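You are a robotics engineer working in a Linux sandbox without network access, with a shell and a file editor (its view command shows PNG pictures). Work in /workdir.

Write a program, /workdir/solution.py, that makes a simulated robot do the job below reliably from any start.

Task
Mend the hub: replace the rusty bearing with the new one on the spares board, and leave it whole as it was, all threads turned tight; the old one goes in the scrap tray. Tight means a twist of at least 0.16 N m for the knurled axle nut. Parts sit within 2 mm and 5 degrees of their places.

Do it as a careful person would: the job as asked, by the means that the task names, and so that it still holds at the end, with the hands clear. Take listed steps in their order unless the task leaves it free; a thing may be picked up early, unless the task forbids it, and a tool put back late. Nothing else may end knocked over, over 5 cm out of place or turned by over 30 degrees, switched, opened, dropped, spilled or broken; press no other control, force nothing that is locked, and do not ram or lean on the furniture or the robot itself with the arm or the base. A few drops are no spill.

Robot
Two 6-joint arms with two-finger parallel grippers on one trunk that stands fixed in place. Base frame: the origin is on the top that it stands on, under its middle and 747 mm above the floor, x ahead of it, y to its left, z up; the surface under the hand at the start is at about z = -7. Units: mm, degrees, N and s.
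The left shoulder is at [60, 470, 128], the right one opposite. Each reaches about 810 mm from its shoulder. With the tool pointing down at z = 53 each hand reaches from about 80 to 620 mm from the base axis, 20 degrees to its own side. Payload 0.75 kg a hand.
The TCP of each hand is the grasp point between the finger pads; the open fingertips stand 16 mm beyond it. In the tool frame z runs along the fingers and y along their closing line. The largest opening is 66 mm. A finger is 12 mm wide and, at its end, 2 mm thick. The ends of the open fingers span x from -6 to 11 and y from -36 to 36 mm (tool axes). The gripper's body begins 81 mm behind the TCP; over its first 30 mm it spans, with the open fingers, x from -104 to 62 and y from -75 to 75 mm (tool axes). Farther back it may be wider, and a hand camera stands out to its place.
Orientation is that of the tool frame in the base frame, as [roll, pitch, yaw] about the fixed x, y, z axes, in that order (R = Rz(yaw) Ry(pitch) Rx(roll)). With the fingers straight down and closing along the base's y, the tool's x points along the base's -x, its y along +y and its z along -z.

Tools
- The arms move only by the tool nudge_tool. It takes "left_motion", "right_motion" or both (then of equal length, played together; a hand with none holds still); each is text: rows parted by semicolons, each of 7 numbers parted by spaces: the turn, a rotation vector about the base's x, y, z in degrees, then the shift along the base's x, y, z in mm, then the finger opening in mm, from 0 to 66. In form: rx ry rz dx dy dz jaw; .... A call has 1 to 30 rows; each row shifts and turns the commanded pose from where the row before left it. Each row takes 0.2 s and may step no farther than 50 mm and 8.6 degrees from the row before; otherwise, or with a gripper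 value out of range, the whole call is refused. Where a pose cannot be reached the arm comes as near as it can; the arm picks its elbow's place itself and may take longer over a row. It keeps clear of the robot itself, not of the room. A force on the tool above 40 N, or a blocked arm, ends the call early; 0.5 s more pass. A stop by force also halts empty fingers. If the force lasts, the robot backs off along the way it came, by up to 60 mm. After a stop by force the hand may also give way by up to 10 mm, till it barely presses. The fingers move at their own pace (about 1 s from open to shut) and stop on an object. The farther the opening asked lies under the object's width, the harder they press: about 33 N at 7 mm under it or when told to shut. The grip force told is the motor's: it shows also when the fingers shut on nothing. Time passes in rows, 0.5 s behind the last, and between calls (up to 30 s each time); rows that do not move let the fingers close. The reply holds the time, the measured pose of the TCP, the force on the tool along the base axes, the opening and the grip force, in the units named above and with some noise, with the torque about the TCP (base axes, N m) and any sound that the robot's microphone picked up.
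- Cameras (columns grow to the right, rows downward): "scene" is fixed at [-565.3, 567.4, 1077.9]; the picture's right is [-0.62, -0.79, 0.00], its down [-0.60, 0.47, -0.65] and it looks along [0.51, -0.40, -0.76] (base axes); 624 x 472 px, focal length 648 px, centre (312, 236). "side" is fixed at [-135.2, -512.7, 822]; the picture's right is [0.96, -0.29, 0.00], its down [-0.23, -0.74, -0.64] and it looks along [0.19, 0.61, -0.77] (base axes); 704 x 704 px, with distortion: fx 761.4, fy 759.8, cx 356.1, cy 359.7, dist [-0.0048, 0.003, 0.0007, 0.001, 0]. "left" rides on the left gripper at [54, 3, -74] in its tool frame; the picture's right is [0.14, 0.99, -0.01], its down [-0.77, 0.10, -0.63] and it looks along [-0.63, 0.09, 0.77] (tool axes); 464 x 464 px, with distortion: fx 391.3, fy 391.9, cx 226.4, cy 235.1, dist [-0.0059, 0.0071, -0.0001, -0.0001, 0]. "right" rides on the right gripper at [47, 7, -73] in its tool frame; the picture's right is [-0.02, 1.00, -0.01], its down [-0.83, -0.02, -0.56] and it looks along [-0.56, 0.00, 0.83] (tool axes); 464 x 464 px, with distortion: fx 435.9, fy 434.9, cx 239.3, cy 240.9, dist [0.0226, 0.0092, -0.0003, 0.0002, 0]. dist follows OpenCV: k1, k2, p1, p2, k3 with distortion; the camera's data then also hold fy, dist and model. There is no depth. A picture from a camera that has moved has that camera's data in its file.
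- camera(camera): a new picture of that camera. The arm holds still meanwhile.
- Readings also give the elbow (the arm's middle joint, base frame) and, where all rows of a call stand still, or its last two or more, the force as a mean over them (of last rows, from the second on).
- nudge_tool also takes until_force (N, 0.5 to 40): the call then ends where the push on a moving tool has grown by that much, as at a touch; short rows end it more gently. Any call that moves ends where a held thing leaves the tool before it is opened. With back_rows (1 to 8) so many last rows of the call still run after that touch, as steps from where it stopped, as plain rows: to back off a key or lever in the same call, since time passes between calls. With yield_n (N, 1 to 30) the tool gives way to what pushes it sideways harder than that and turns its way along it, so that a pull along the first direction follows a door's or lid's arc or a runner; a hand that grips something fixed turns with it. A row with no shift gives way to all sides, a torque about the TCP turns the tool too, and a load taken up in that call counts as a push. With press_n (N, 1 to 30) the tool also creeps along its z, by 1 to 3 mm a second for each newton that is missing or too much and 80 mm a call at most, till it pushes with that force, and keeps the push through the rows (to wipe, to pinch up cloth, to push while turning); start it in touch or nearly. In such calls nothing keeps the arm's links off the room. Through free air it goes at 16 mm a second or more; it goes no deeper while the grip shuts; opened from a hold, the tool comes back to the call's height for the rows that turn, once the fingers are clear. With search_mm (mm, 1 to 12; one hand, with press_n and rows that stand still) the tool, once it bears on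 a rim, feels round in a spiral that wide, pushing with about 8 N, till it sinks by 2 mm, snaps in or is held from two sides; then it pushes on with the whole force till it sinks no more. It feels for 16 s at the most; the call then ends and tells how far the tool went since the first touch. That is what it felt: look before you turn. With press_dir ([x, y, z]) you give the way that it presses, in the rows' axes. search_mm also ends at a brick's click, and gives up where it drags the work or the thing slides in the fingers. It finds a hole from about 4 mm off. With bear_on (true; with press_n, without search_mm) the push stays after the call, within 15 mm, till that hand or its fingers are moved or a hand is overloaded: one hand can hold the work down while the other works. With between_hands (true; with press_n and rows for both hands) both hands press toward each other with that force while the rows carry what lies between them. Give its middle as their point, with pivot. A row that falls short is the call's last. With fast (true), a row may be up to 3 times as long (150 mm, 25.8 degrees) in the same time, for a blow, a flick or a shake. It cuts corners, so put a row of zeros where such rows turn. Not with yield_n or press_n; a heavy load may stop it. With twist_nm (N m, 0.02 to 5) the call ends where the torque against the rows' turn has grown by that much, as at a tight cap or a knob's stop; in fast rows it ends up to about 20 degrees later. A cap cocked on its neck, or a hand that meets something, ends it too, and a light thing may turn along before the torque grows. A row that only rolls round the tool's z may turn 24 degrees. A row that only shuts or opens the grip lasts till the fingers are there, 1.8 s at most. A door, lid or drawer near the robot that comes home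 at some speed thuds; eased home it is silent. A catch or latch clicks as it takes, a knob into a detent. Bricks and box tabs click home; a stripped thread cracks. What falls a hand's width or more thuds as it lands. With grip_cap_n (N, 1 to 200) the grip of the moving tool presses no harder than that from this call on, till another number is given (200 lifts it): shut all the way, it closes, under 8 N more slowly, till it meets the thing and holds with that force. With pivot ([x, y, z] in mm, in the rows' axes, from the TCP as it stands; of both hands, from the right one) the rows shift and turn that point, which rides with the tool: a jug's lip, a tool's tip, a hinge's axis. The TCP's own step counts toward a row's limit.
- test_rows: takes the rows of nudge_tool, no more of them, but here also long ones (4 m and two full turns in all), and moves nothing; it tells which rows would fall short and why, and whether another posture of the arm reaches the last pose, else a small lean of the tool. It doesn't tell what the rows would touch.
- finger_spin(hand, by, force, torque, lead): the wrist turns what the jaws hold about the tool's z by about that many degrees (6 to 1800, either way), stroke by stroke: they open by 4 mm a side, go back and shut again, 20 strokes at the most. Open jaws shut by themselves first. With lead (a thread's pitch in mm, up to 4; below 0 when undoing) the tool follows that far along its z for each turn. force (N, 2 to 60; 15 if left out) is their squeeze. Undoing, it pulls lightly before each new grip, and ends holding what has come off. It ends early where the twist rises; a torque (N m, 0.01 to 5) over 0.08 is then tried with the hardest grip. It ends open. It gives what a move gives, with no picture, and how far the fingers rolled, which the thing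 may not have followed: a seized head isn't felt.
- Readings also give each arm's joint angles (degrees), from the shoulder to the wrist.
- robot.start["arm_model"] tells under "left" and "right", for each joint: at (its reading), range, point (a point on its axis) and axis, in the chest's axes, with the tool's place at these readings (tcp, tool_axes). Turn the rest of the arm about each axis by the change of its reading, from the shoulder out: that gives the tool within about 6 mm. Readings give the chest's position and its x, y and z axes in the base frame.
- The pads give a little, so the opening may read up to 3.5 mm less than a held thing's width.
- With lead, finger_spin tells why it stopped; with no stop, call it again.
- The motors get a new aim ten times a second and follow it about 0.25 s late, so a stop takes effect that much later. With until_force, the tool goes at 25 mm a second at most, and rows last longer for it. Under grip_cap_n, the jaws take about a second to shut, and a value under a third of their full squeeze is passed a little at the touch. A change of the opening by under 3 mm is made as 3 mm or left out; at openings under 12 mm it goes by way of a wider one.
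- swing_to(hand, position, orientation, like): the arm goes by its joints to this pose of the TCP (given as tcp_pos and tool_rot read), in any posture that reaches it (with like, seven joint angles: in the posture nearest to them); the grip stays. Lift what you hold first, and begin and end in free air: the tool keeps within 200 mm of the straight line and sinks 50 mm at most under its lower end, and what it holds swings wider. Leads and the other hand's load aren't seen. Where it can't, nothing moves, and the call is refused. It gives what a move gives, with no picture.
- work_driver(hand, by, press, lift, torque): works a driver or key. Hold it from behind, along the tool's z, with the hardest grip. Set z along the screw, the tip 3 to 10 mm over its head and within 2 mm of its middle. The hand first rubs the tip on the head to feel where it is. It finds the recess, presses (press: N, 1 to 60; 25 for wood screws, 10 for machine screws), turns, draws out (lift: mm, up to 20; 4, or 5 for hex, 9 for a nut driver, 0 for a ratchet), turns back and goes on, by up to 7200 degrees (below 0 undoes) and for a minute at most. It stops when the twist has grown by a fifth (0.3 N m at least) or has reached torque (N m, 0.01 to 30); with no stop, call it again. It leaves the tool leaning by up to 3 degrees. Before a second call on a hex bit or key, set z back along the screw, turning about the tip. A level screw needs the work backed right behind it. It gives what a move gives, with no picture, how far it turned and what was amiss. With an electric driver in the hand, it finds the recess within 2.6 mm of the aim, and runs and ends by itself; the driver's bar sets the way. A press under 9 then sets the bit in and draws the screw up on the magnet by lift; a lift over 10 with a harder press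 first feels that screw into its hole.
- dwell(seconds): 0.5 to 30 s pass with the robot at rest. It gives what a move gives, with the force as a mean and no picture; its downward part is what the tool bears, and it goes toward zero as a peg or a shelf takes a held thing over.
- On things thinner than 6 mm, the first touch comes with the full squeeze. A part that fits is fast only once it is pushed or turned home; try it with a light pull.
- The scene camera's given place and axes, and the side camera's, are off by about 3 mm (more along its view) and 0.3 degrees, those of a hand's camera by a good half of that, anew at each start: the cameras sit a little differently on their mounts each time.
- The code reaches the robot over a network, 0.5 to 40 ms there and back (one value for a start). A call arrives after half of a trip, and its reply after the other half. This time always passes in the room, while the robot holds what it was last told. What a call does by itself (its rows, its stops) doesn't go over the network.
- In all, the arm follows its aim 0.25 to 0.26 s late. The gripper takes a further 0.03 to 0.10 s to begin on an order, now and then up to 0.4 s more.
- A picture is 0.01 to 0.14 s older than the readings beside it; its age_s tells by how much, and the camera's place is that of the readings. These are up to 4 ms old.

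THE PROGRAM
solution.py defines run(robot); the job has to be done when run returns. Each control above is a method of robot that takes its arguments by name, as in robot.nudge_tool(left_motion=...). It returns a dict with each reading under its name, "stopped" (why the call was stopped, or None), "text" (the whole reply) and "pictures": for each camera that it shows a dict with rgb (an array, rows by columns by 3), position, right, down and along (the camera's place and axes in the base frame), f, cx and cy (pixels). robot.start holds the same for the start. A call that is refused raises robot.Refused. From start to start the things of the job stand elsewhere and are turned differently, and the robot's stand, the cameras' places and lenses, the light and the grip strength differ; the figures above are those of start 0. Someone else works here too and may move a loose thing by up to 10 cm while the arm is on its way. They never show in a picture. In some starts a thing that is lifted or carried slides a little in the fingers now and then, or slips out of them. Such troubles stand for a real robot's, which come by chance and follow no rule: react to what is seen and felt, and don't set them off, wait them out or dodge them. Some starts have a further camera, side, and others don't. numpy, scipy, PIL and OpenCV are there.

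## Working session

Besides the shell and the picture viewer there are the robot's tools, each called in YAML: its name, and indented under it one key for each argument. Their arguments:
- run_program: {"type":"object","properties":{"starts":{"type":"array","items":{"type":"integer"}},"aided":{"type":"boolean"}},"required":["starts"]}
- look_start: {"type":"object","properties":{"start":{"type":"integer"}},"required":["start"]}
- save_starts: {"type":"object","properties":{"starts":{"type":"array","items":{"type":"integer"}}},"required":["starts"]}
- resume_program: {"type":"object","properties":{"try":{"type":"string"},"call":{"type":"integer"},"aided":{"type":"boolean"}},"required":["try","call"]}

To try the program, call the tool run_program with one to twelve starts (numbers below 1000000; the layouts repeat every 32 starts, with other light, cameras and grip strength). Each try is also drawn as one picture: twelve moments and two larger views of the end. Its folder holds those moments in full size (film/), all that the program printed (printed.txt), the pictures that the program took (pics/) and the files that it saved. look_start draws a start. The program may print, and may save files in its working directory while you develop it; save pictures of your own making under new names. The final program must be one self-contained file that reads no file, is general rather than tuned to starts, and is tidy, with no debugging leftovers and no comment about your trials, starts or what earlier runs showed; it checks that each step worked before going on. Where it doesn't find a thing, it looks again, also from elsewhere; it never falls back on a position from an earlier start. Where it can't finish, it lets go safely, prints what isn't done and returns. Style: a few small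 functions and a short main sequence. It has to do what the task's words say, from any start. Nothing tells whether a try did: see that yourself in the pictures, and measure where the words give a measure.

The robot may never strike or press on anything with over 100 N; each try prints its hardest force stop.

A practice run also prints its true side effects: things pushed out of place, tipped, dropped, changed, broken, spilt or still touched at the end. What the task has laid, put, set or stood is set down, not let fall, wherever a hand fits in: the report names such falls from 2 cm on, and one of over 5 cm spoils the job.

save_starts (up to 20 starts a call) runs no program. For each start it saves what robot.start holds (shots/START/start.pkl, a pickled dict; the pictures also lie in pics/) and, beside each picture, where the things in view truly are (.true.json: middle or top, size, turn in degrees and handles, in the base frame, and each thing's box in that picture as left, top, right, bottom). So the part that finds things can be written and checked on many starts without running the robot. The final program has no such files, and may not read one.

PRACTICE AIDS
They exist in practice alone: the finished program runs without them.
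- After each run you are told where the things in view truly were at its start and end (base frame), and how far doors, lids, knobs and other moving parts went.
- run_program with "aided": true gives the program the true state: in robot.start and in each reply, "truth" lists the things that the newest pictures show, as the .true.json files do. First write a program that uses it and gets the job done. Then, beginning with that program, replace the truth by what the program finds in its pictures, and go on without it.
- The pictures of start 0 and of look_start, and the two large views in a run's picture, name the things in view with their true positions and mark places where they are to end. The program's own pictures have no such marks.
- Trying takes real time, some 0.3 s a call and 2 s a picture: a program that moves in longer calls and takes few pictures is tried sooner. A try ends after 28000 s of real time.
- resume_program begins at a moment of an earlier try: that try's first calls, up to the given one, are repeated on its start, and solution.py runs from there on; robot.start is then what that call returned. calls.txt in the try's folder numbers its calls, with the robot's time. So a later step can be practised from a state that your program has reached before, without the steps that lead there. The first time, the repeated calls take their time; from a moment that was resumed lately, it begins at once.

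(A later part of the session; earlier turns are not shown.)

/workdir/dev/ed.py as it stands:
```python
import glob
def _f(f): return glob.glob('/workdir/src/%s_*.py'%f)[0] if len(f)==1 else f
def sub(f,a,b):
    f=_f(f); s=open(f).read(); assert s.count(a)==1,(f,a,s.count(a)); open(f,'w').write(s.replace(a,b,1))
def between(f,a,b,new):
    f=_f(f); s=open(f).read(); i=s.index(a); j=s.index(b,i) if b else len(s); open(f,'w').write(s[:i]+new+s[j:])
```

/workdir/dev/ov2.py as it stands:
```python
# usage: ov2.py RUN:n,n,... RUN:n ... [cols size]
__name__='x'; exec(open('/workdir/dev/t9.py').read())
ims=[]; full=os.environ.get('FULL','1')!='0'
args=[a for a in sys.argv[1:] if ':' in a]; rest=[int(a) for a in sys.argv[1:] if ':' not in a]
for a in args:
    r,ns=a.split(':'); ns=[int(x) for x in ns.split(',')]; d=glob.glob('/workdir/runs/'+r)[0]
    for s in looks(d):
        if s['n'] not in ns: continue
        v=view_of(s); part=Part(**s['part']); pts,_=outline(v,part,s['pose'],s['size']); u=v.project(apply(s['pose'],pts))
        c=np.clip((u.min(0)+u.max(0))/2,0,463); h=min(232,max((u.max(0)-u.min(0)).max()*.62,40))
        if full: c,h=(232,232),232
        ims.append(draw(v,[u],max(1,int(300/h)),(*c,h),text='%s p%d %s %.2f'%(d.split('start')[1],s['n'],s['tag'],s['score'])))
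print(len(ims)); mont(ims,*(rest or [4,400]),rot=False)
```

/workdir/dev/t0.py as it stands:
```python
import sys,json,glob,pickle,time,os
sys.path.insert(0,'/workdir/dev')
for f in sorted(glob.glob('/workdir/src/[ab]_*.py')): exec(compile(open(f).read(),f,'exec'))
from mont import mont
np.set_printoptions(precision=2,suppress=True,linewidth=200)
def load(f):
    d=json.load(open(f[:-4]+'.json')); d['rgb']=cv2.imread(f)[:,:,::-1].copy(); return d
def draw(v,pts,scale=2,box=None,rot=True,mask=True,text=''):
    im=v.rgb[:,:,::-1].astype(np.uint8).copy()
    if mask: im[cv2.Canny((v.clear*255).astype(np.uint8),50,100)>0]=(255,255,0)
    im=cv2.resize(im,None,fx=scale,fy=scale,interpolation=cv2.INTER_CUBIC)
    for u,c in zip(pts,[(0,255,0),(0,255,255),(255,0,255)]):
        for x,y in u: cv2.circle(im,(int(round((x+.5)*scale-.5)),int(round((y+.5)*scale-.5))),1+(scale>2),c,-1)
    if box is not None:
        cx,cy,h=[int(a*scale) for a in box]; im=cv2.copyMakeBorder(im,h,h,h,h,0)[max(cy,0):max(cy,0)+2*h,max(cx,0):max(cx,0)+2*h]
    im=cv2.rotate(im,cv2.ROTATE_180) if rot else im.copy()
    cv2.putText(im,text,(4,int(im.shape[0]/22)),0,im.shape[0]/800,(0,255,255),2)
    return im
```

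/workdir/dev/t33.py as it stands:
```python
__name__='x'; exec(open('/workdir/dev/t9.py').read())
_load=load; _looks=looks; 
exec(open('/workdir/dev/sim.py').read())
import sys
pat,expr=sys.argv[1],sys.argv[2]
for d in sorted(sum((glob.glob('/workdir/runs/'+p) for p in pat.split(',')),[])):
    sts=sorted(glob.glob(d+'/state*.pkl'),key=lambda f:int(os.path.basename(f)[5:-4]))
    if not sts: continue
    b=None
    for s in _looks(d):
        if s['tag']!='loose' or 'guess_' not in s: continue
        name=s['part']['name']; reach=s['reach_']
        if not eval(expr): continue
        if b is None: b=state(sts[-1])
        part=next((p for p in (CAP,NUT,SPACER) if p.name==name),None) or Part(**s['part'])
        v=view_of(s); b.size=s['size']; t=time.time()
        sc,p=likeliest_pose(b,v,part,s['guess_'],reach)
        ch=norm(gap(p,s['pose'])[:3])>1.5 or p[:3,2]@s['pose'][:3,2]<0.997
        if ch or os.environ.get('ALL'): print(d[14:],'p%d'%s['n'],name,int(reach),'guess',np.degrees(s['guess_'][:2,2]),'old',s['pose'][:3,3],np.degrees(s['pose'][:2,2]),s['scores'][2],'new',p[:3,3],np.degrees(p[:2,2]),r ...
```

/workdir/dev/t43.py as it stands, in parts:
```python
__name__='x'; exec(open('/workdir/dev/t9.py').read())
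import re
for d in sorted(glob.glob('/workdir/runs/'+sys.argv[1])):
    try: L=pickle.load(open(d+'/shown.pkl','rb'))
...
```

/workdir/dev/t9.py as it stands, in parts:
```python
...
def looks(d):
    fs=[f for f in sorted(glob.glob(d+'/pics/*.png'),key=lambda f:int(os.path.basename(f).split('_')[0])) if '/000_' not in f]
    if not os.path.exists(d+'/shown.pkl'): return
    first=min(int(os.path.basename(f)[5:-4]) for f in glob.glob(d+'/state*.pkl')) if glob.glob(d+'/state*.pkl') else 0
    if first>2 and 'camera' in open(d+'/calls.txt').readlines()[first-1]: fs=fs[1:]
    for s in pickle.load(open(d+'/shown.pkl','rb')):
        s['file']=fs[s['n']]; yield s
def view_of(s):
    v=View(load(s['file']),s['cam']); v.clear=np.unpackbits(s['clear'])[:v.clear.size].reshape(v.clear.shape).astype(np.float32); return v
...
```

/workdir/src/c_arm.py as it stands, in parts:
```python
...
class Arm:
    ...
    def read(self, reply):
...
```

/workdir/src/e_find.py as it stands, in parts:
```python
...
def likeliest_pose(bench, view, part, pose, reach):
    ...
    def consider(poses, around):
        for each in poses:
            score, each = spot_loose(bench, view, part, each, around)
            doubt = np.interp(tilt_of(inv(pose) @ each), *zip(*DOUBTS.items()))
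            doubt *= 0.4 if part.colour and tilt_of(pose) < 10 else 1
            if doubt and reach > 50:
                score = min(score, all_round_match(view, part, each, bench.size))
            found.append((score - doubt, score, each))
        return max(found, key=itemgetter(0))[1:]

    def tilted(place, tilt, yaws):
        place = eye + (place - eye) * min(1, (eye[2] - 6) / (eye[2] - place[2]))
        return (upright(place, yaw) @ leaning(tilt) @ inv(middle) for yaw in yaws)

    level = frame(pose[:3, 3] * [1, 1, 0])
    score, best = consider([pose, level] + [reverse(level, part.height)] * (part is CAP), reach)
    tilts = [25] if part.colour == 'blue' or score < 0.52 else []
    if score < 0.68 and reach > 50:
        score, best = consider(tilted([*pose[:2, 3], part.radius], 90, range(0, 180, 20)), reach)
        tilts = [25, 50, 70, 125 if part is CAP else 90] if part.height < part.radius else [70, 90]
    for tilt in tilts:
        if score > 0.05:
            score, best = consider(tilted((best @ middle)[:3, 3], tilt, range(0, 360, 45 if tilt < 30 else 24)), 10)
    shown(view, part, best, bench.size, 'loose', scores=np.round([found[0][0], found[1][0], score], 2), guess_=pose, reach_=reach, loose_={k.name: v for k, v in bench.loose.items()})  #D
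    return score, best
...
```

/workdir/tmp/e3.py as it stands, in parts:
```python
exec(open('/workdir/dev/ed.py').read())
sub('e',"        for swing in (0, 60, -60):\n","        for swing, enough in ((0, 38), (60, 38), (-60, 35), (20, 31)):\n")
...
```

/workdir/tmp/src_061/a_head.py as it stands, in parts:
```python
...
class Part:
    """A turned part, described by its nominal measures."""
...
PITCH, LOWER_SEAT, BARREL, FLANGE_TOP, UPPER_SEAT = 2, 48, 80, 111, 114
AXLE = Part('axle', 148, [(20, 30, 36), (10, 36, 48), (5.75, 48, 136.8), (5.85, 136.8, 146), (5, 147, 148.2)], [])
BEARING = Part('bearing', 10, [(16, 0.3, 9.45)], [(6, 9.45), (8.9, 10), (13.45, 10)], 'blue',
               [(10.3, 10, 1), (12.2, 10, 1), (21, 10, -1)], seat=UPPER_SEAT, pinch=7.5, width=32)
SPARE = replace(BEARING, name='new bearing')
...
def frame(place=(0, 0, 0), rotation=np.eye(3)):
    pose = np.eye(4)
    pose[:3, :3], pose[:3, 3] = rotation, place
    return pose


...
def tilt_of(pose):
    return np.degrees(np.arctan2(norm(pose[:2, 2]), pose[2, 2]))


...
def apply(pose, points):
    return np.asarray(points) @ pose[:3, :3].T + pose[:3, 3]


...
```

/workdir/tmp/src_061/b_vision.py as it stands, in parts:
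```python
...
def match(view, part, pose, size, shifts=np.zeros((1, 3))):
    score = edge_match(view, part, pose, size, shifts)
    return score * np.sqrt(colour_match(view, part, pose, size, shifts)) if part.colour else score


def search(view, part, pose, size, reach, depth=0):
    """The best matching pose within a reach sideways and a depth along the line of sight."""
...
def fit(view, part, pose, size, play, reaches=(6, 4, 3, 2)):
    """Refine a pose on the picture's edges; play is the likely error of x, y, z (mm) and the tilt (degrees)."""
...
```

```bash
cd /workdir; awk -F/ '$1>=520 && $1<=612' runs/066_start232/all.txt | tr -d "'" | tr -s ' ' | cut -c1-200; awk -F/ '$1>=553 && $1<=570' runs/066_start233/all.txt | tr -d "'" | tr -s ' ' | cut -c1-200; sed -n '552,564p' runs/066_start232/calls.txt | cut -c1-200
```

```text
520/634 grasp new bearing 32.6 33.3 f 0.5 [-2.38 0.5 7.67]
521/634 see hand new bearing [ 5.64 309.81 7.06] [ 3.8 -0.4] 0.94 scores [0.94 0.85 0.76 0.75] slid [-0.06 -0.78 0.18 -0.41 -0.7 -0.15] free [-0.19 -0.73 0.19 -0.72 -1.38 -0.26] p53
522/636 travel left [112.55 47.73 58.19] [-82. 44. 65. -3. 89. -15.] room 23 ends 30 15
525/641 see hand new bearing [113.24 48.78 48.62] [-0.4 -0.4] 0.9 scores [0.9 0.82 0.73 0.7 ] slid [-0.26 0.12 -0.04 -0.35 0.01 -0.13] free [-0.3 0.17 0. -0.61 -0.02 -0.23] p54
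532/648 creep 1 13.4/5 8.8/5 5.2/4 3.7/5 2.3/5 0.3/3 aim 2.6 [0.15 1.55] trim [-0.1 -0.1 0.1 0.1 -0.3 0.1]
542/658 creep 1 19.7/3 18.5/3 15.7/3 15.2/3 15.2/3 14.9/4 12.6/1 12.1/1 11.3/3 10.3/8 aim 12.6 [ 0.15 -0.22] trim [-0.2 -0.1 0.1 0.2 -0.5 -0.1]
542/658 set new bearing [112.14 47.76 -1.67]
545/662 travel left [112.14 47.76 56.17] [-86. 30. 85. 4. 63. 0.] room 34 ends 35 7
548/665 see loose new bearing [111.79 48.25 -1.06] [-0.8 0. ] 0.94 scores [0.94 0.94 0.94] p55
562/682 creep 1 10.7/5 6.3/4 5.3/5 4.9/4 4.9/5 4.9/4 4.9/4 4.9/4 4.9/5 4.9/4 4.9/4 4.9/4 4.8/5 aim -11.0 [0.17 0.29] trim [-0.2 0.4 -0.7 0. 0.7 -0.4]
562/682 TROUBLE the fingers do not get round the new bearing | mount:1626 slide_on:1389 over_axle:1355 fetch:1237 pick_up:1129 grasp:1064
569/689 STEP mount new bearing [(axle st, 159, 177, 76, 0), (bearing, 107, 51, 4, 0), (bearing, -85, 203, 67, 0)]
569/689 travel left [144.41 196.55 197.56] [-76. -2. 97. 4. 83. -17.] room 25 ends 28 13
572/693 see hub axle [157.21 179.94 -0.14] [-0.4 0.6] 0.66 p56
572/693 travel left [95.55 80.73 70.86] [-87. 23. 92. 4. 63. -17.] room 26 ends 32 12
575/697 see loose new bearing [112.11 48. -1.52] [-0.5 0.1] 0.94 scores [0.94 0.94 0.94] p57
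575/697 travel left [111.57 48.12 56.32] [-86. 30. 85. 4. 63. -45.] room 35 ends 35 7
578/703 see loose new bearing [113.26 48.16 -2.14] [-1.5 0.6] 0.94 scores [0.94 0.93 0.94] p58
585/714 creep 1 8.4/3 7.1/5 4.5/4 3.4/4 1.9/5 -0.1/1 aim 2.3 [0.09 0.76] trim [ 0. 0.2 -0.4 -0.1 0.2 -0. ]
587/715 grasp new bearing 31.9 33.4 f 0.3 [-0.64 -1.07 6.87]
588/715 see hand new bearing [113.66 49.09 -0.9 ] [-0.6 0.1] 0.94 scores [0.94 0.86 0.76 0.76] slid [ 0.07 0.87 -1.3 0.19 1.03 0.01] free [ 0.19 0.86 -1.44 0.19 1.28 0.01] p59
589/718 travel left [121.85 132.36 212.3 ] [-82. 8. 83. 4. 87. -23.] room 25 ends 25 10
592/721 see hub axle [157.38 176.34 0.31] [ 1.1 -0.1] 0.72 p60
594/723 see hand new bearing [160.13 176.5 170.59] [ 0.2 -0.3] 0.92 scores [0.92 0.84 0.74 0.74] slid [ 0.13 -0.03 -0.15 0.11 0.29 0. ] free [ 0.14 -0.03 -0.16 0.14 0.32 0. ] p61
599/728 creep 1 5.1/3 3.8/4 2.8/5 1.0/5 -1.7/2 aim -0.8 [0.08 0.04] trim [-0.1 0.1 -0.1 0. 0.2 -0.1]
608/737 creep 1 8.8/5 7.4/5 7.0/5 7.0/5 5.0/6 2.9/6 1.8/4 1.3/5 -0.7/4 aim 1.2 [-0.33 0.11] trim [ 0.1 -0.3 0.3 -0.2 -0.3 0.3]
608/737 enter new bearing 0 left -0.7 [ 0.37 -0.26]
553/703 creep 1 18.2/4 17.8/2 17.2/5 15.4/4 14.5/5 13.7/5 11.1/4 11.3/3 11.0/5 9.9/5 9.9/7 9.9/6 9.9/10 aim 6.5 [-0.1 1.11] trim [ 0.3 0. -0.1 -0.1 0.4 -0. ]
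553/703 set new bearing [115.88 -54.84 -2.08]
556/707 travel right [ 329.9 -409.9 318.1] [ 13. -2. 74. -2. 107. 0.] room 20 ends 19 40
559/717 travel left [115.88 -54.84 55.76] [-81. 50. 52. -5. 81. -16.] room 19 ends 19 31
563/726 see loose new bearing [113.19 -57.03 -4.61] [-0.1 11.9] 0.94 scores [0.9 0.9 0.94] p59
563/726 travel left [113.05 -45.03 51.97] [-80. 39. 72. -7. 60. -1.] room 19 ends 19 5
566/731 see loose new bearing [112.76 -53.66 -1.78] [0. 0.1] 0.91 scores [0.84 0.83 0.91] p60
566/731 travel left [112.79 -53.55 56.06] [-81. 49. 52. -5. 81. -18.] room 23 ends 23 6
569/737 see loose new bearing [114.12 -57. -5.52] [-2.3 10.4] 0.94 scores [0.9 0.9 0.94] p61
552 673.0 s nudge_tool
553 673.9 s nudge_tool
554 674.8 s nudge_tool
555 675.8 s nudge_tool
556 676.7 s nudge_tool
557 677.6 s nudge_tool
558 678.5 s nudge_tool
559 679.4 s nudge_tool
560 680.4 s nudge_tool
561 681.3 s nudge_tool
562 682.2 s nudge_tool
563 682.9 s swing_to
564 683.6 s swing_to
```

```bash
cd /workdir; FULL=0 python3 dev/ov2.py 066_start232:56,60 066_start233:59,60,61,62,64,58 4 400
```

```text
8
```

View /workdir/tmp/m.png

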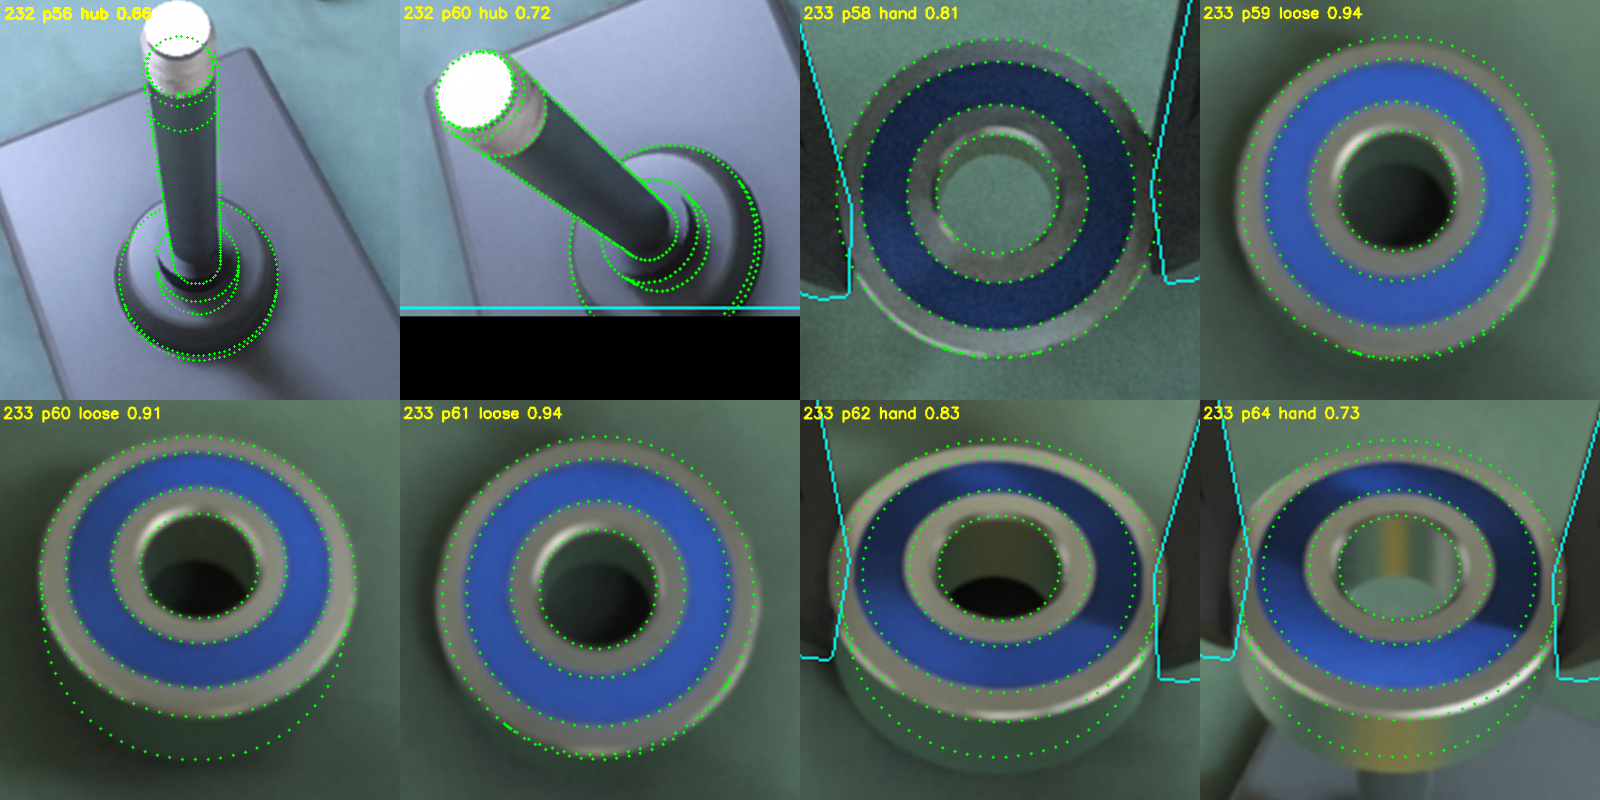

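```bash
cd /workdir; for d in runs/05[7-9]* runs/06*; do grep -H 'see loose new' $d/all.txt | awk -F'[][]' '{split($4,a," "); t=sqrt(a[1]^2+a[2]^2); o=o sprintf(" | t%.0f z%s s[%s]",t,substr($2,length($2)-5),$6); if (t>4) f=1} END {if (f) print FILENAME, "'$(basename $d)'", o}' | tr -s ' ' | cut -c1-330; done
```

```text
- 057_start145 | t24 z 5.71 s[0.83 0.83 0.92] | t24 z 5.54 s[0.84 0.83 0.92] | t26 z 7.59 s[0.93 0.78 0.93] | t26 z 2.98 s[0.81 0.81 0.92] | t19 z 5.17 s[0.84 0.82 0.94] | t26 z 2.91 s[0.81 0.81 0.93] | t21 z 5.52 s[0.86 0.81 0.93] | t25 z 5.46 s[0.8 0.8 0.93] | t21 z 5.48 s[0.89 0.82 0.94] | t25 z 5.69 s[0.83 0.83 0.93] | t25 z
- 057_start155 | t22 z 3.99 s[0.19 0.19 0.87] | t22 z 5.12 s[0.92 0.42 0.92]
- 057_start177 | t27 z 6.57 s[0.76 0.76 0.9 ] | t26 z 7.73 s[0.91 0.74 0.91] | t23 z 6.51 s[0.73 0.73 0.9 ] | t25 z 6.57 s[0.83 0.83 0.9 ] | t23 z 5.93 s[0.74 0.74 0.9 ] | t25 z 6.58 s[0.85 0.83 0.91] | t27 z 5.51 s[0.77 0.77 0.9 ] | t28 z 7.58 s[0.87 0.7 0.92] | t1 z 0.49 s[0.9 0.9 0.91]
- 057_start187 | t22 z 2.71 s[0.18 0.18 0.9 ] | t22 z 4.66 s[0.91 0.44 0.91]
- 059_start145 | t28 z 5.92 s[0.82 0.82 0.92] | t28 z 7.17 s[0.94 0.75 0.94] | t0 z -0.14 s[0.95 0.95 0.95]
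- 060_start199 | t0 z -1.45 s[0.94 0.94 0.94] | t5 z -1.71 s[0.97 0.97 0.97] | t1 z -2.04 s[0.91 0.91 0.92]
- 060_start200 | t0 z 9.57 s[0.89 0.89 0.89] | t0 z 9.02 s[0.95 0.95 0.95] | t3 z 9.08 s[0.96 0.96 0.96] | t4 z -0.94 s[0.95 0.95 0.97]
- 060_start201 | t0 z -0.71 s[0.92 0.92 0.92] | t4 z -1.78 s[0.94 0.94 0.94] | t0 z -2.64 s[0.92 0.92 0.92]
- 061_start217 | t0 z -0.79 s[0.94 0.94 0.94] | t4 z -0.84 s[0.96 0.96 0.96] | t1 z 0.35 s[0.94 0.94 0.94]
- 063_start221 | t2 z -0.82 s[0.85 0.85 0.85] | t0 z 0.39 s[0.94 0.94 0.94] | t9 z -1.68 s[0.9 0.9 0.93]
- 065_start209 | t26 z 2.81 s[0.73 0.73 0.91] | t26 z 3.13 s[0.93 0.75 0.95] | t0 z -1.23 s[0.91 0.91 0.91]
- 065_start218 | t1 z 4.19 s[0.91 0.91 0.91] | t1 z 4.14 s[0.92 0.92 0.92] | t19 z -5.06 s[0.91 0.91 0.95] | t1 z -0.71 s[0.8 0.8 0.9] | t0 z -0.51 s[0.91 0.91 0.91]
- 065_start219 | t22 z 3.69 s[0.16 0.16 0.89] | t22 z 5.33 s[0.93 0.42 0.93]
- 066_start228 | t0 z 7.82 s[0.92 0.92 0.92] | t4 z 7.61 s[0.97 0.97 0.97] | t2 z -1.59 s[0.95 0.95 0.95]
- 066_start232 | t1 z 7.24 s[0.9 0.9 0.9] | t4 z 7.26 s[0.97 0.97 0.97] | t1 z -1.06 s[0.94 0.94 0.94] | t1 z -1.52 s[0.94 0.94 0.94] | t2 z -2.14 s[0.94 0.93 0.94]
- 066_start233 | t1 z 0.61 s[0.93 0.93 0.93] | t0 z -0.48 s[0.93 0.93 0.93] | t12 z -4.61 s[0.9 0.9 0.94] | t0 z -1.78 s[0.84 0.83 0.91] | t11 z -5.52 s[0.9 0.9 0.94]
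```

```bash
cd /workdir; cat > tmp/e4.py <<'EOF'
exec(open('/workdir/dev/ed.py').read())
sub('e',"doubt *= 0.4 if part.colour and tilt_of(pose) < 10 else 1","doubt *= 0.4 if part.colour and reach > 50 else 1")
sub('e',"tilts = [25] if part.colour == 'blue' or score < 0.52 else []","tilts = [25] if score < 0.52 or part.colour == 'blue' and reach > 50 else []")
EOF
python3 tmp/e4.py; cat > dev/t44.py <<'EOF'
__name__='x'; exec(open('/workdir/dev/t9.py').read())
rng=np.random.default_rng(0); bad={}; N=0
def top(p,m,s): return apply(p,[0,0,m.height*s])
for d in sorted(sum((glob.glob('/workdir/runs/'+p) for p in sys.argv[1].split(',')),[])):
    for s in looks(d):
        if s['tag']!='hub' or s['part']['name']!='axle': continue
        v=view_of(s); m=Part(**s['part']); size=s['size']; m2=replace(m,rings=list(m.rings)+[(5,148.2)]*3+[(5.85,136.8)]*2)
        t0=top(s['pose'],m,size); res={}
        for k in range(3):
            start=frame((t0+rng.normal(0,1.5,3))*[1,1,0])
            for name,mm in (('old',m),('tip',m2)):
                p=fit(v,mm,search(v,mm,start,size,30),size,(3,3,0.5,0.4)); res.setdefault(name,[]).append((match(v,m2,p,size)[0],top(p,m,size)))
        best=max(sum(res.values(),[]),key=itemgetter(0)); N+=3
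        for name in res:
            e=[norm((t-best[1])[:2]) for _,t in res[name]]; bad.setdefault(name,[]).extend(e)
            if max(e)>1.5: print(d[14:],s['n'],name,np.round(e,1),'%.2f'%best[0],np.round([x for x,_ in res[name]],2),flush=True)
        bad.setdefault('score',[]).append(best[0])
for k,e in bad.items(): print(k,N,np.round(np.percentile(e,[0,5,50,90,99]),2).tolist(),(np.array(e)>1.5).sum())
EOF
(OMP_NUM_THREADS=1 python3 dev/t44.py '060*,061*' > tmp/o1.txt & OMP_NUM_THREADS=1 python3 dev/t44.py '06[2-6]*' > tmp/o2.txt; wait); cat tmp/o1.txt tmp/o2.txt
```

```text
061_start221 79 old [4.3 4.3 4.3] 0.65 [0.53 0.53 0.53]
061_start221 83 old [4.1 4.1 4.1] 0.54 [0.49 0.49 0.49]
061_start221 85 old [1.8 1.8 1.6] 0.56 [0.53 0.53 0.53]
061_start221 97 old [3.2 3.3 3.3] 0.48 [0.45 0.45 0.45]
061_start221 97 tip [3.3 0.  0. ] 0.48 [0.45 0.48 0.48]
old 495 [0.0, 0.0, 0.02, 0.2, 4.07] 12
tip 495 [0.0, 0.0, 0.04, 0.22, 0.61] 1
score 495 [0.44, 0.53, 0.69, 0.76, 0.79] 0
066_start232 56 old [7. 0. 0.] 0.70 [0.56 0.7  0.7 ]
old 501 [0.0, 0.0, 0.01, 0.14, 0.34] 1
tip 501 [0.0, 0.0, 0.09, 0.25, 0.44] 0
score 501 [0.47, 0.58, 0.7, 0.76, 0.8] 0
```

```bash
cd /workdir; cat > tmp/e5.py <<'EOF'
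exec(open('/workdir/dev/ed.py').read())
sub('a',"(5, 147, 148.2)], [])\n","(5, 147, 148.2)],\n            3 * [(5, 148.2)] + 2 * [(5.85, 136.8)])                 # its threaded end weighs most in a fit\n")
EOF
python3 tmp/e5.py; sed -e "s/s\['part'\]\['name'\]!='axle'/s['part']['name']=='axle' or s['part']['screens'] or s['score']<0.25/" -e "s/\[(5,148.2)\]\*3+\[(5.85,136.8)\]\*2/[(5,94.2)]*3+[(5.85,82.8)]*2/" -e "s/\*\[1,1,0\])$/*[1,1,0]+[0,0,54*size])/" -e 's/range(3)/range(1)/' -e "s/if s\['tag'\]!='hub'/if abs(s['cam'][2,2])<0.55 or s['cam'][2,3]<200 or s['tag']!='hub'/" dev/t44.py > dev/t45.py; (OMP_NUM_THREADS=1 python3 dev/t45.py '061*,062*' > tmp/o1.txt & OMP_NUM_THREADS=1 python3 dev/t45.py '065*' > tmp/o2.txt; wait); cat tmp/o1.txt tmp/o2.txt | tail -20; python3 dev/t33.py '057*,065*,066*' 'name=="new bearing"' | cut -c1-200
```

```text
old 285 [0.0, 0.0, 0.02, 0.13, 0.37] 0
tip 285 [0.0, 0.0, 0.0, 0.16, 0.25] 0
score 285 [0.29, 0.44, 0.64, 0.68, 0.7] 0
old 546 [0.0, 0.0, 0.02, 0.14, 0.36] 0
tip 546 [0.0, 0.0, 0.0, 0.15, 0.33] 0
score 546 [0.5, 0.56, 0.65, 0.69, 0.74] 0
057_start177 p49 new bearing 30 guess [ 17.9 -19.9] old [ 182.2 -374.2    7.6] [ 16.8 -22.5] 0.92 new [ 182.7 -373.7    8.1] [ 14.2 -26.7] 0.9 0.7s *
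065_start218 p49 new bearing 30 guess [0. 0.] old [166.1 -36.7  -5.1] [ 2.9 18.3] 0.95 new [166.2 -31.5  -0.6] [ 0. -0.] 0.91 0.7s *
066_start233 p59 new bearing 30 guess [0. 0.] old [113.2 -57.   -4.6] [-0.1 11.9] 0.94 new [112.8 -54.   -1.6] [-0. -0.] 0.9 0.7s *
066_start233 p61 new bearing 30 guess [0.  0.1] old [114.1 -57.   -5.5] [-2.3 10.4] 0.94 new [113.1 -53.9  -1.5] [-0. -0.] 0.9 0.6s *
```

```bash
cd /workdir; grep -H 'creep 1 .*aim -1[0-9]\.' runs/0[56]*/all.txt | tr -s ' ' | cut -c6-230 | head -12; grep -rh 'joints allow' runs/0[0-4]*/*.txt | head -2 | cut -c1-400; grep -n 'joints allow' -r dev/*.py | head -3 | cut -c1-200
```

```text
050_start33/all.txt:419/544 creep 1 7.9/5 2.8/3 1.3/3 3.1/3 1.4/4 1.2/3 0.6/3 0.7/5 0.8/5 0.8/4 1.0/4 1.0/5 1.0/5 1.0/7 1.0/7 0.9/8 0.9/7 0.9/8 0.9/6 0.9/8 1.1/7 aim -10.9 [0.46 0.94] trim [-0. -0.8 0.8 0.5 1.5 0.6]
066_start232/all.txt:562/682 creep 1 10.7/5 6.3/4 5.3/5 4.9/4 4.9/5 4.9/4 4.9/4 4.9/4 4.9/5 4.9/4 4.9/4 4.9/4 4.8/5 aim -11.0 [0.17 0.29] trim [-0.2 0.4 -0.7 0. 0.7 -0.4]
right joints allow a turn about the tool's z of: [90.0, -250.0]
dict_keys(['stopped', 'text', 'time_s', 'left_tcp_pos', 'left_tool_rot', 'left_force', 'left_moment', 'left_grip_width', 'left_finger_force', 'left_joint angles', 'left_elbow', 'right_tcp_pos', 'right_tool_rot', 'right_force', 'right_moment', 'right_grip_width', 'right_finger_force', 'right_joint angles', 'right_elbow', "right joints allow a turn about the tool's z of", 'chest position', 'chest ax
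dev/arm0.py:107:            [l for l in o['text'].split('\n') if not l.startswith(('left_', 'right_', 'chest', 'time_s')) and 'joints allow' not in l])
```

```bash
cd /workdir; for d in runs/06[56]*; do echo -n "${d#*start}: "; grep ' tighten ' $d/all.txt | tail -5 | awk '{printf "%s/%s ",$5,$6}'; grep ' tighten ' $d/all.txt | tail -1 | cut -d'[' -f2; done; grep -l crack runs/0[56]*/all.txt
```

```text
204: 2.36/0.28 2.55/0.34 95.0, 150.0]
205: 2.08/0.34 2.22/0.33 -53.0, -25.0]
207: 2.30/0.16 3.00/0.33 3.45/0.35 -106.0, -25.0]
209: 1.93/0.25 2.19/0.29 2.23/0.23 1.91/0.29 -100.0, 124.0]
210: 1.98/0.17 2.52/0.27 2.92/0.26 2.37/0.28 -19.0, -48.0]
211: 2.21/0.31 2.36/0.34 -24.0, -92.0]
212: 2.10/0.13 3.00/0.29 3.00/0.32 3.62/0.33 -158.0, 111.0]
214: 2.03/0.18 2.44/0.22 2.70/0.2 2.59/0.31 2.51/0.27 -72.0, 39.0]
215: 1.90/0.28 2.44/0.34 -103.0, -106.0]
218: 2.83/0.25 3.64/0.36 3.76/0.36 -40.0, 164.0]
219: 2.00/0.09 2.82/0.27 3.21/0.28 3.34/0.28 -110.0, 149.0]
222: 2.17/0.03 3.18/0.2 3.30/0.31 3.40/0.33 -94.0, 171.0]
224: 2.71/0.14 3.40/0.27 3.48/0.33 3.48/0.33 -113.0, -96.0]
226: 2.52/0.18 2.22/0.22 2.38/0.21 2.67/0.24 2.75/0.28 -105.0, 42.0]
227: 2.55/0.18 3.83/0.38 3.69/0.44 -107.0, 100.0]
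228: 1.57/0.32 2.10/0.32 -11.0, 103.0]
229: 2.24/0.17 2.84/0.32 2.71/0.28 2.72/0.25 -103.0, -143.0]
231: 2.05/0.16 2.10/0.26 2.51/0.27 2.66/0.27 -81.0, -6.0]
232: 2.57/0.16 2.94/0.23 3.15/0.25 2.97/0.27 3.18/0.25 145.0, -4.0]
233: 2.23/0.22 2.71/0.27 2.67/0.33 -95.0, -23.0]
235: 2.20/0.2 2.68/0.3 2.92/0.34 -95.0, -48.0]
238: 1.97/0.24 2.31/0.31 2.55/0.26 -119.0, -110.0]
240: 2.21/0.35 2.61/0.36 -72.0, 15.0]
245: 2.33/0.14 2.93/0.16 3.33/0.27 3.38/0.31 3.47/0.32 -98.0, -169.0]
```

```bash
cd /workdir; grep -n -B1 -A3 'excess > 0.3' src/g_hub.py; grep -n 'AXLE = ' -A1 src/a_head.py; grep -n 'reach > 50' src/e_find.py | cut -c1-140; cat dev/build.py
```

```text
227-        note('  tighten %.0f lag %.2f' % (angle, np.degrees(arm.goal[5] + arm.trim[5] - arm.joints[5])), arm.twist, [t['yaw'] for t in TRUTH['now'] if 'axle' in t['name']], level=2)  #D
228:        if excess > 0.3:
229-            return True
230-    return False
231-
78:AXLE = Part('axle', 148, [(20, 30, 36), (10, 36, 48), (5.75, 48, 136.8), (5.85, 136.8, 146), (5, 147, 148.2)],
79-            3 * [(5, 148.2)] + 2 * [(5.85, 136.8)])                 # its threaded end weighs most in a fit
99:    printed = reach > 50 and x > 8 and abs(y) < LEAFLET_WIDTH / 2 + 20
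115:            doubt *= 0.4 if part.colour and reach > 50 else 1
116:            if doubt and reach > 50:
127:    tilts = [25] if score < 0.52 or part.colour == 'blue' and reach > 50 else []
128:    if score < 0.68 and reach > 50:
# usage: build.py [STATE.pkl [EXTRA.py]] | build.py final
import sys,glob,zlib,re,py_compile
L=''.join(open(f).read() for f in sorted(glob.glob('/workdir/src/*.py'))).split('\n')
if sys.argv[1:]==['final']:
    s=re.sub(r'\n{4,}','\n\n\n','\n'.join(l[:-4] if l.endswith('  #R') else l for l in L if not l.endswith('#D')))
else:
    s='\n'.join(l for l in L if not l.endswith('#R'))
    if sys.argv[1:] and sys.argv[1]!='-':
        R=[]
        for a in sys.argv[1].split(','):
            d,n=a.split(':'); d='/workdir/runs/'+d
            t=[float(l.split()[1]) for l in open(d+'/calls.txt') if l.split()[0]==n][0]
            R.append((t,zlib.compress(open(d+'/state%s.pkl'%n,'rb').read())))
        s+='RESUME = %r\n'%R
    if sys.argv[2:]: s+=open(sys.argv[2]).read()
open('/workdir/solution.py','w').write(s); py_compile.compile('/workdir/solution.py',doraise=True)
```

```bash
cd /workdir; cat > tmp/e6.py <<'EOF'
exec(open('/workdir/dev/ed.py').read())
if 'is tight at' not in open('/workdir/src/g_hub.py').read():
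    sub('g',"        if excess > 0.3:\n","        if excess > 0.3:\n            print(f'The axle nut is tight at {arm.twist:.2f} N m.')\n")
EOF
python3 tmp/e6.py; python3 dev/build.py final; cp solution.py tmp/final_067.py; cp -r src tmp/src_067; wc -l solution.py; awk 'length>120{print FILENAME": "FNR}' solution.py; grep -nE '#D|#R|note\(|shown\(|truth|pickle|open\(|traceback|RESUME' solution.py; python3 - <<'EOF'
import ast,re
s=open('/workdir/solution.py').read(); t=ast.parse(s)
names=set()
for n in ast.walk(t):
    if isinstance(n,(ast.FunctionDef,ast.ClassDef)): names.add(n.name)
    if isinstance(n,ast.Name) and isinstance(n.ctx,ast.Store): names.add(n.id)
    if isinstance(n,ast.Attribute) and isinstance(n.ctx,ast.Store): names.add(n.attr)
    if isinstance(n,ast.alias): names.add(n.asname or n.name)
print('used once:',[k for k in names if len(re.findall(r'\b%s\b'%re.escape(k),s))<2])
for f in ast.walk(t):
    if isinstance(f,ast.FunctionDef):
        st={n.id for n in ast.walk(f) if isinstance(n,ast.Name) and isinstance(n.ctx,ast.Store)}|{a.arg for a in f.args.args}
        ld={n.id for n in ast.walk(f) if isinstance(n,ast.Name) and isinstance(n.ctx,ast.Load)}
        if st-ld-{'_','self'}: print(f.name,st-ld-{'_','self'})
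print(sorted(((f.end_lineno-f.lineno+1,f.name) for f in ast.walk(t) if isinstance(f,ast.FunctionDef)))[-6:])
EOF
tail -22 solution.py
```

```text
1631 solution.py
used once: []
[(20, 'grip_nut'), (20, 'pick_up'), (22, 'hold_shell'), (27, 'play'), (27, 'take_over'), (28, 'likeliest_pose')]
    with suppress(*FAULTS):
        recover(bench)
    for arm in bench.arms:
        with suppress(*FAULTS):
            if arm.load:
                put_aside(bench, arm, arm)
            if not arm.busy:
                bench.rest(arm)


def run(robot):
    bench = Bench(robot)
    steps = [(survey,), (calibrate_helper,), (gauge_fingers,),
             (remove, NUT), (remove, CAP), (inspect_bearings,), (mount, CAP), (mount, NUT)]
    try:
        while steps:
            steps[:1] = persist(bench, *steps[0]) or []
        print('The hub is mended, and the rusty bearing is in the scrap tray.')
    except FAULTS as trouble:
        undone = [' '.join([step.__name__, *(part.name for part in parts)]) for step, *parts in steps]
        print(f'Stopped because {trouble}. Not done: {", ".join(undone)}.')
    withdraw(bench)
```

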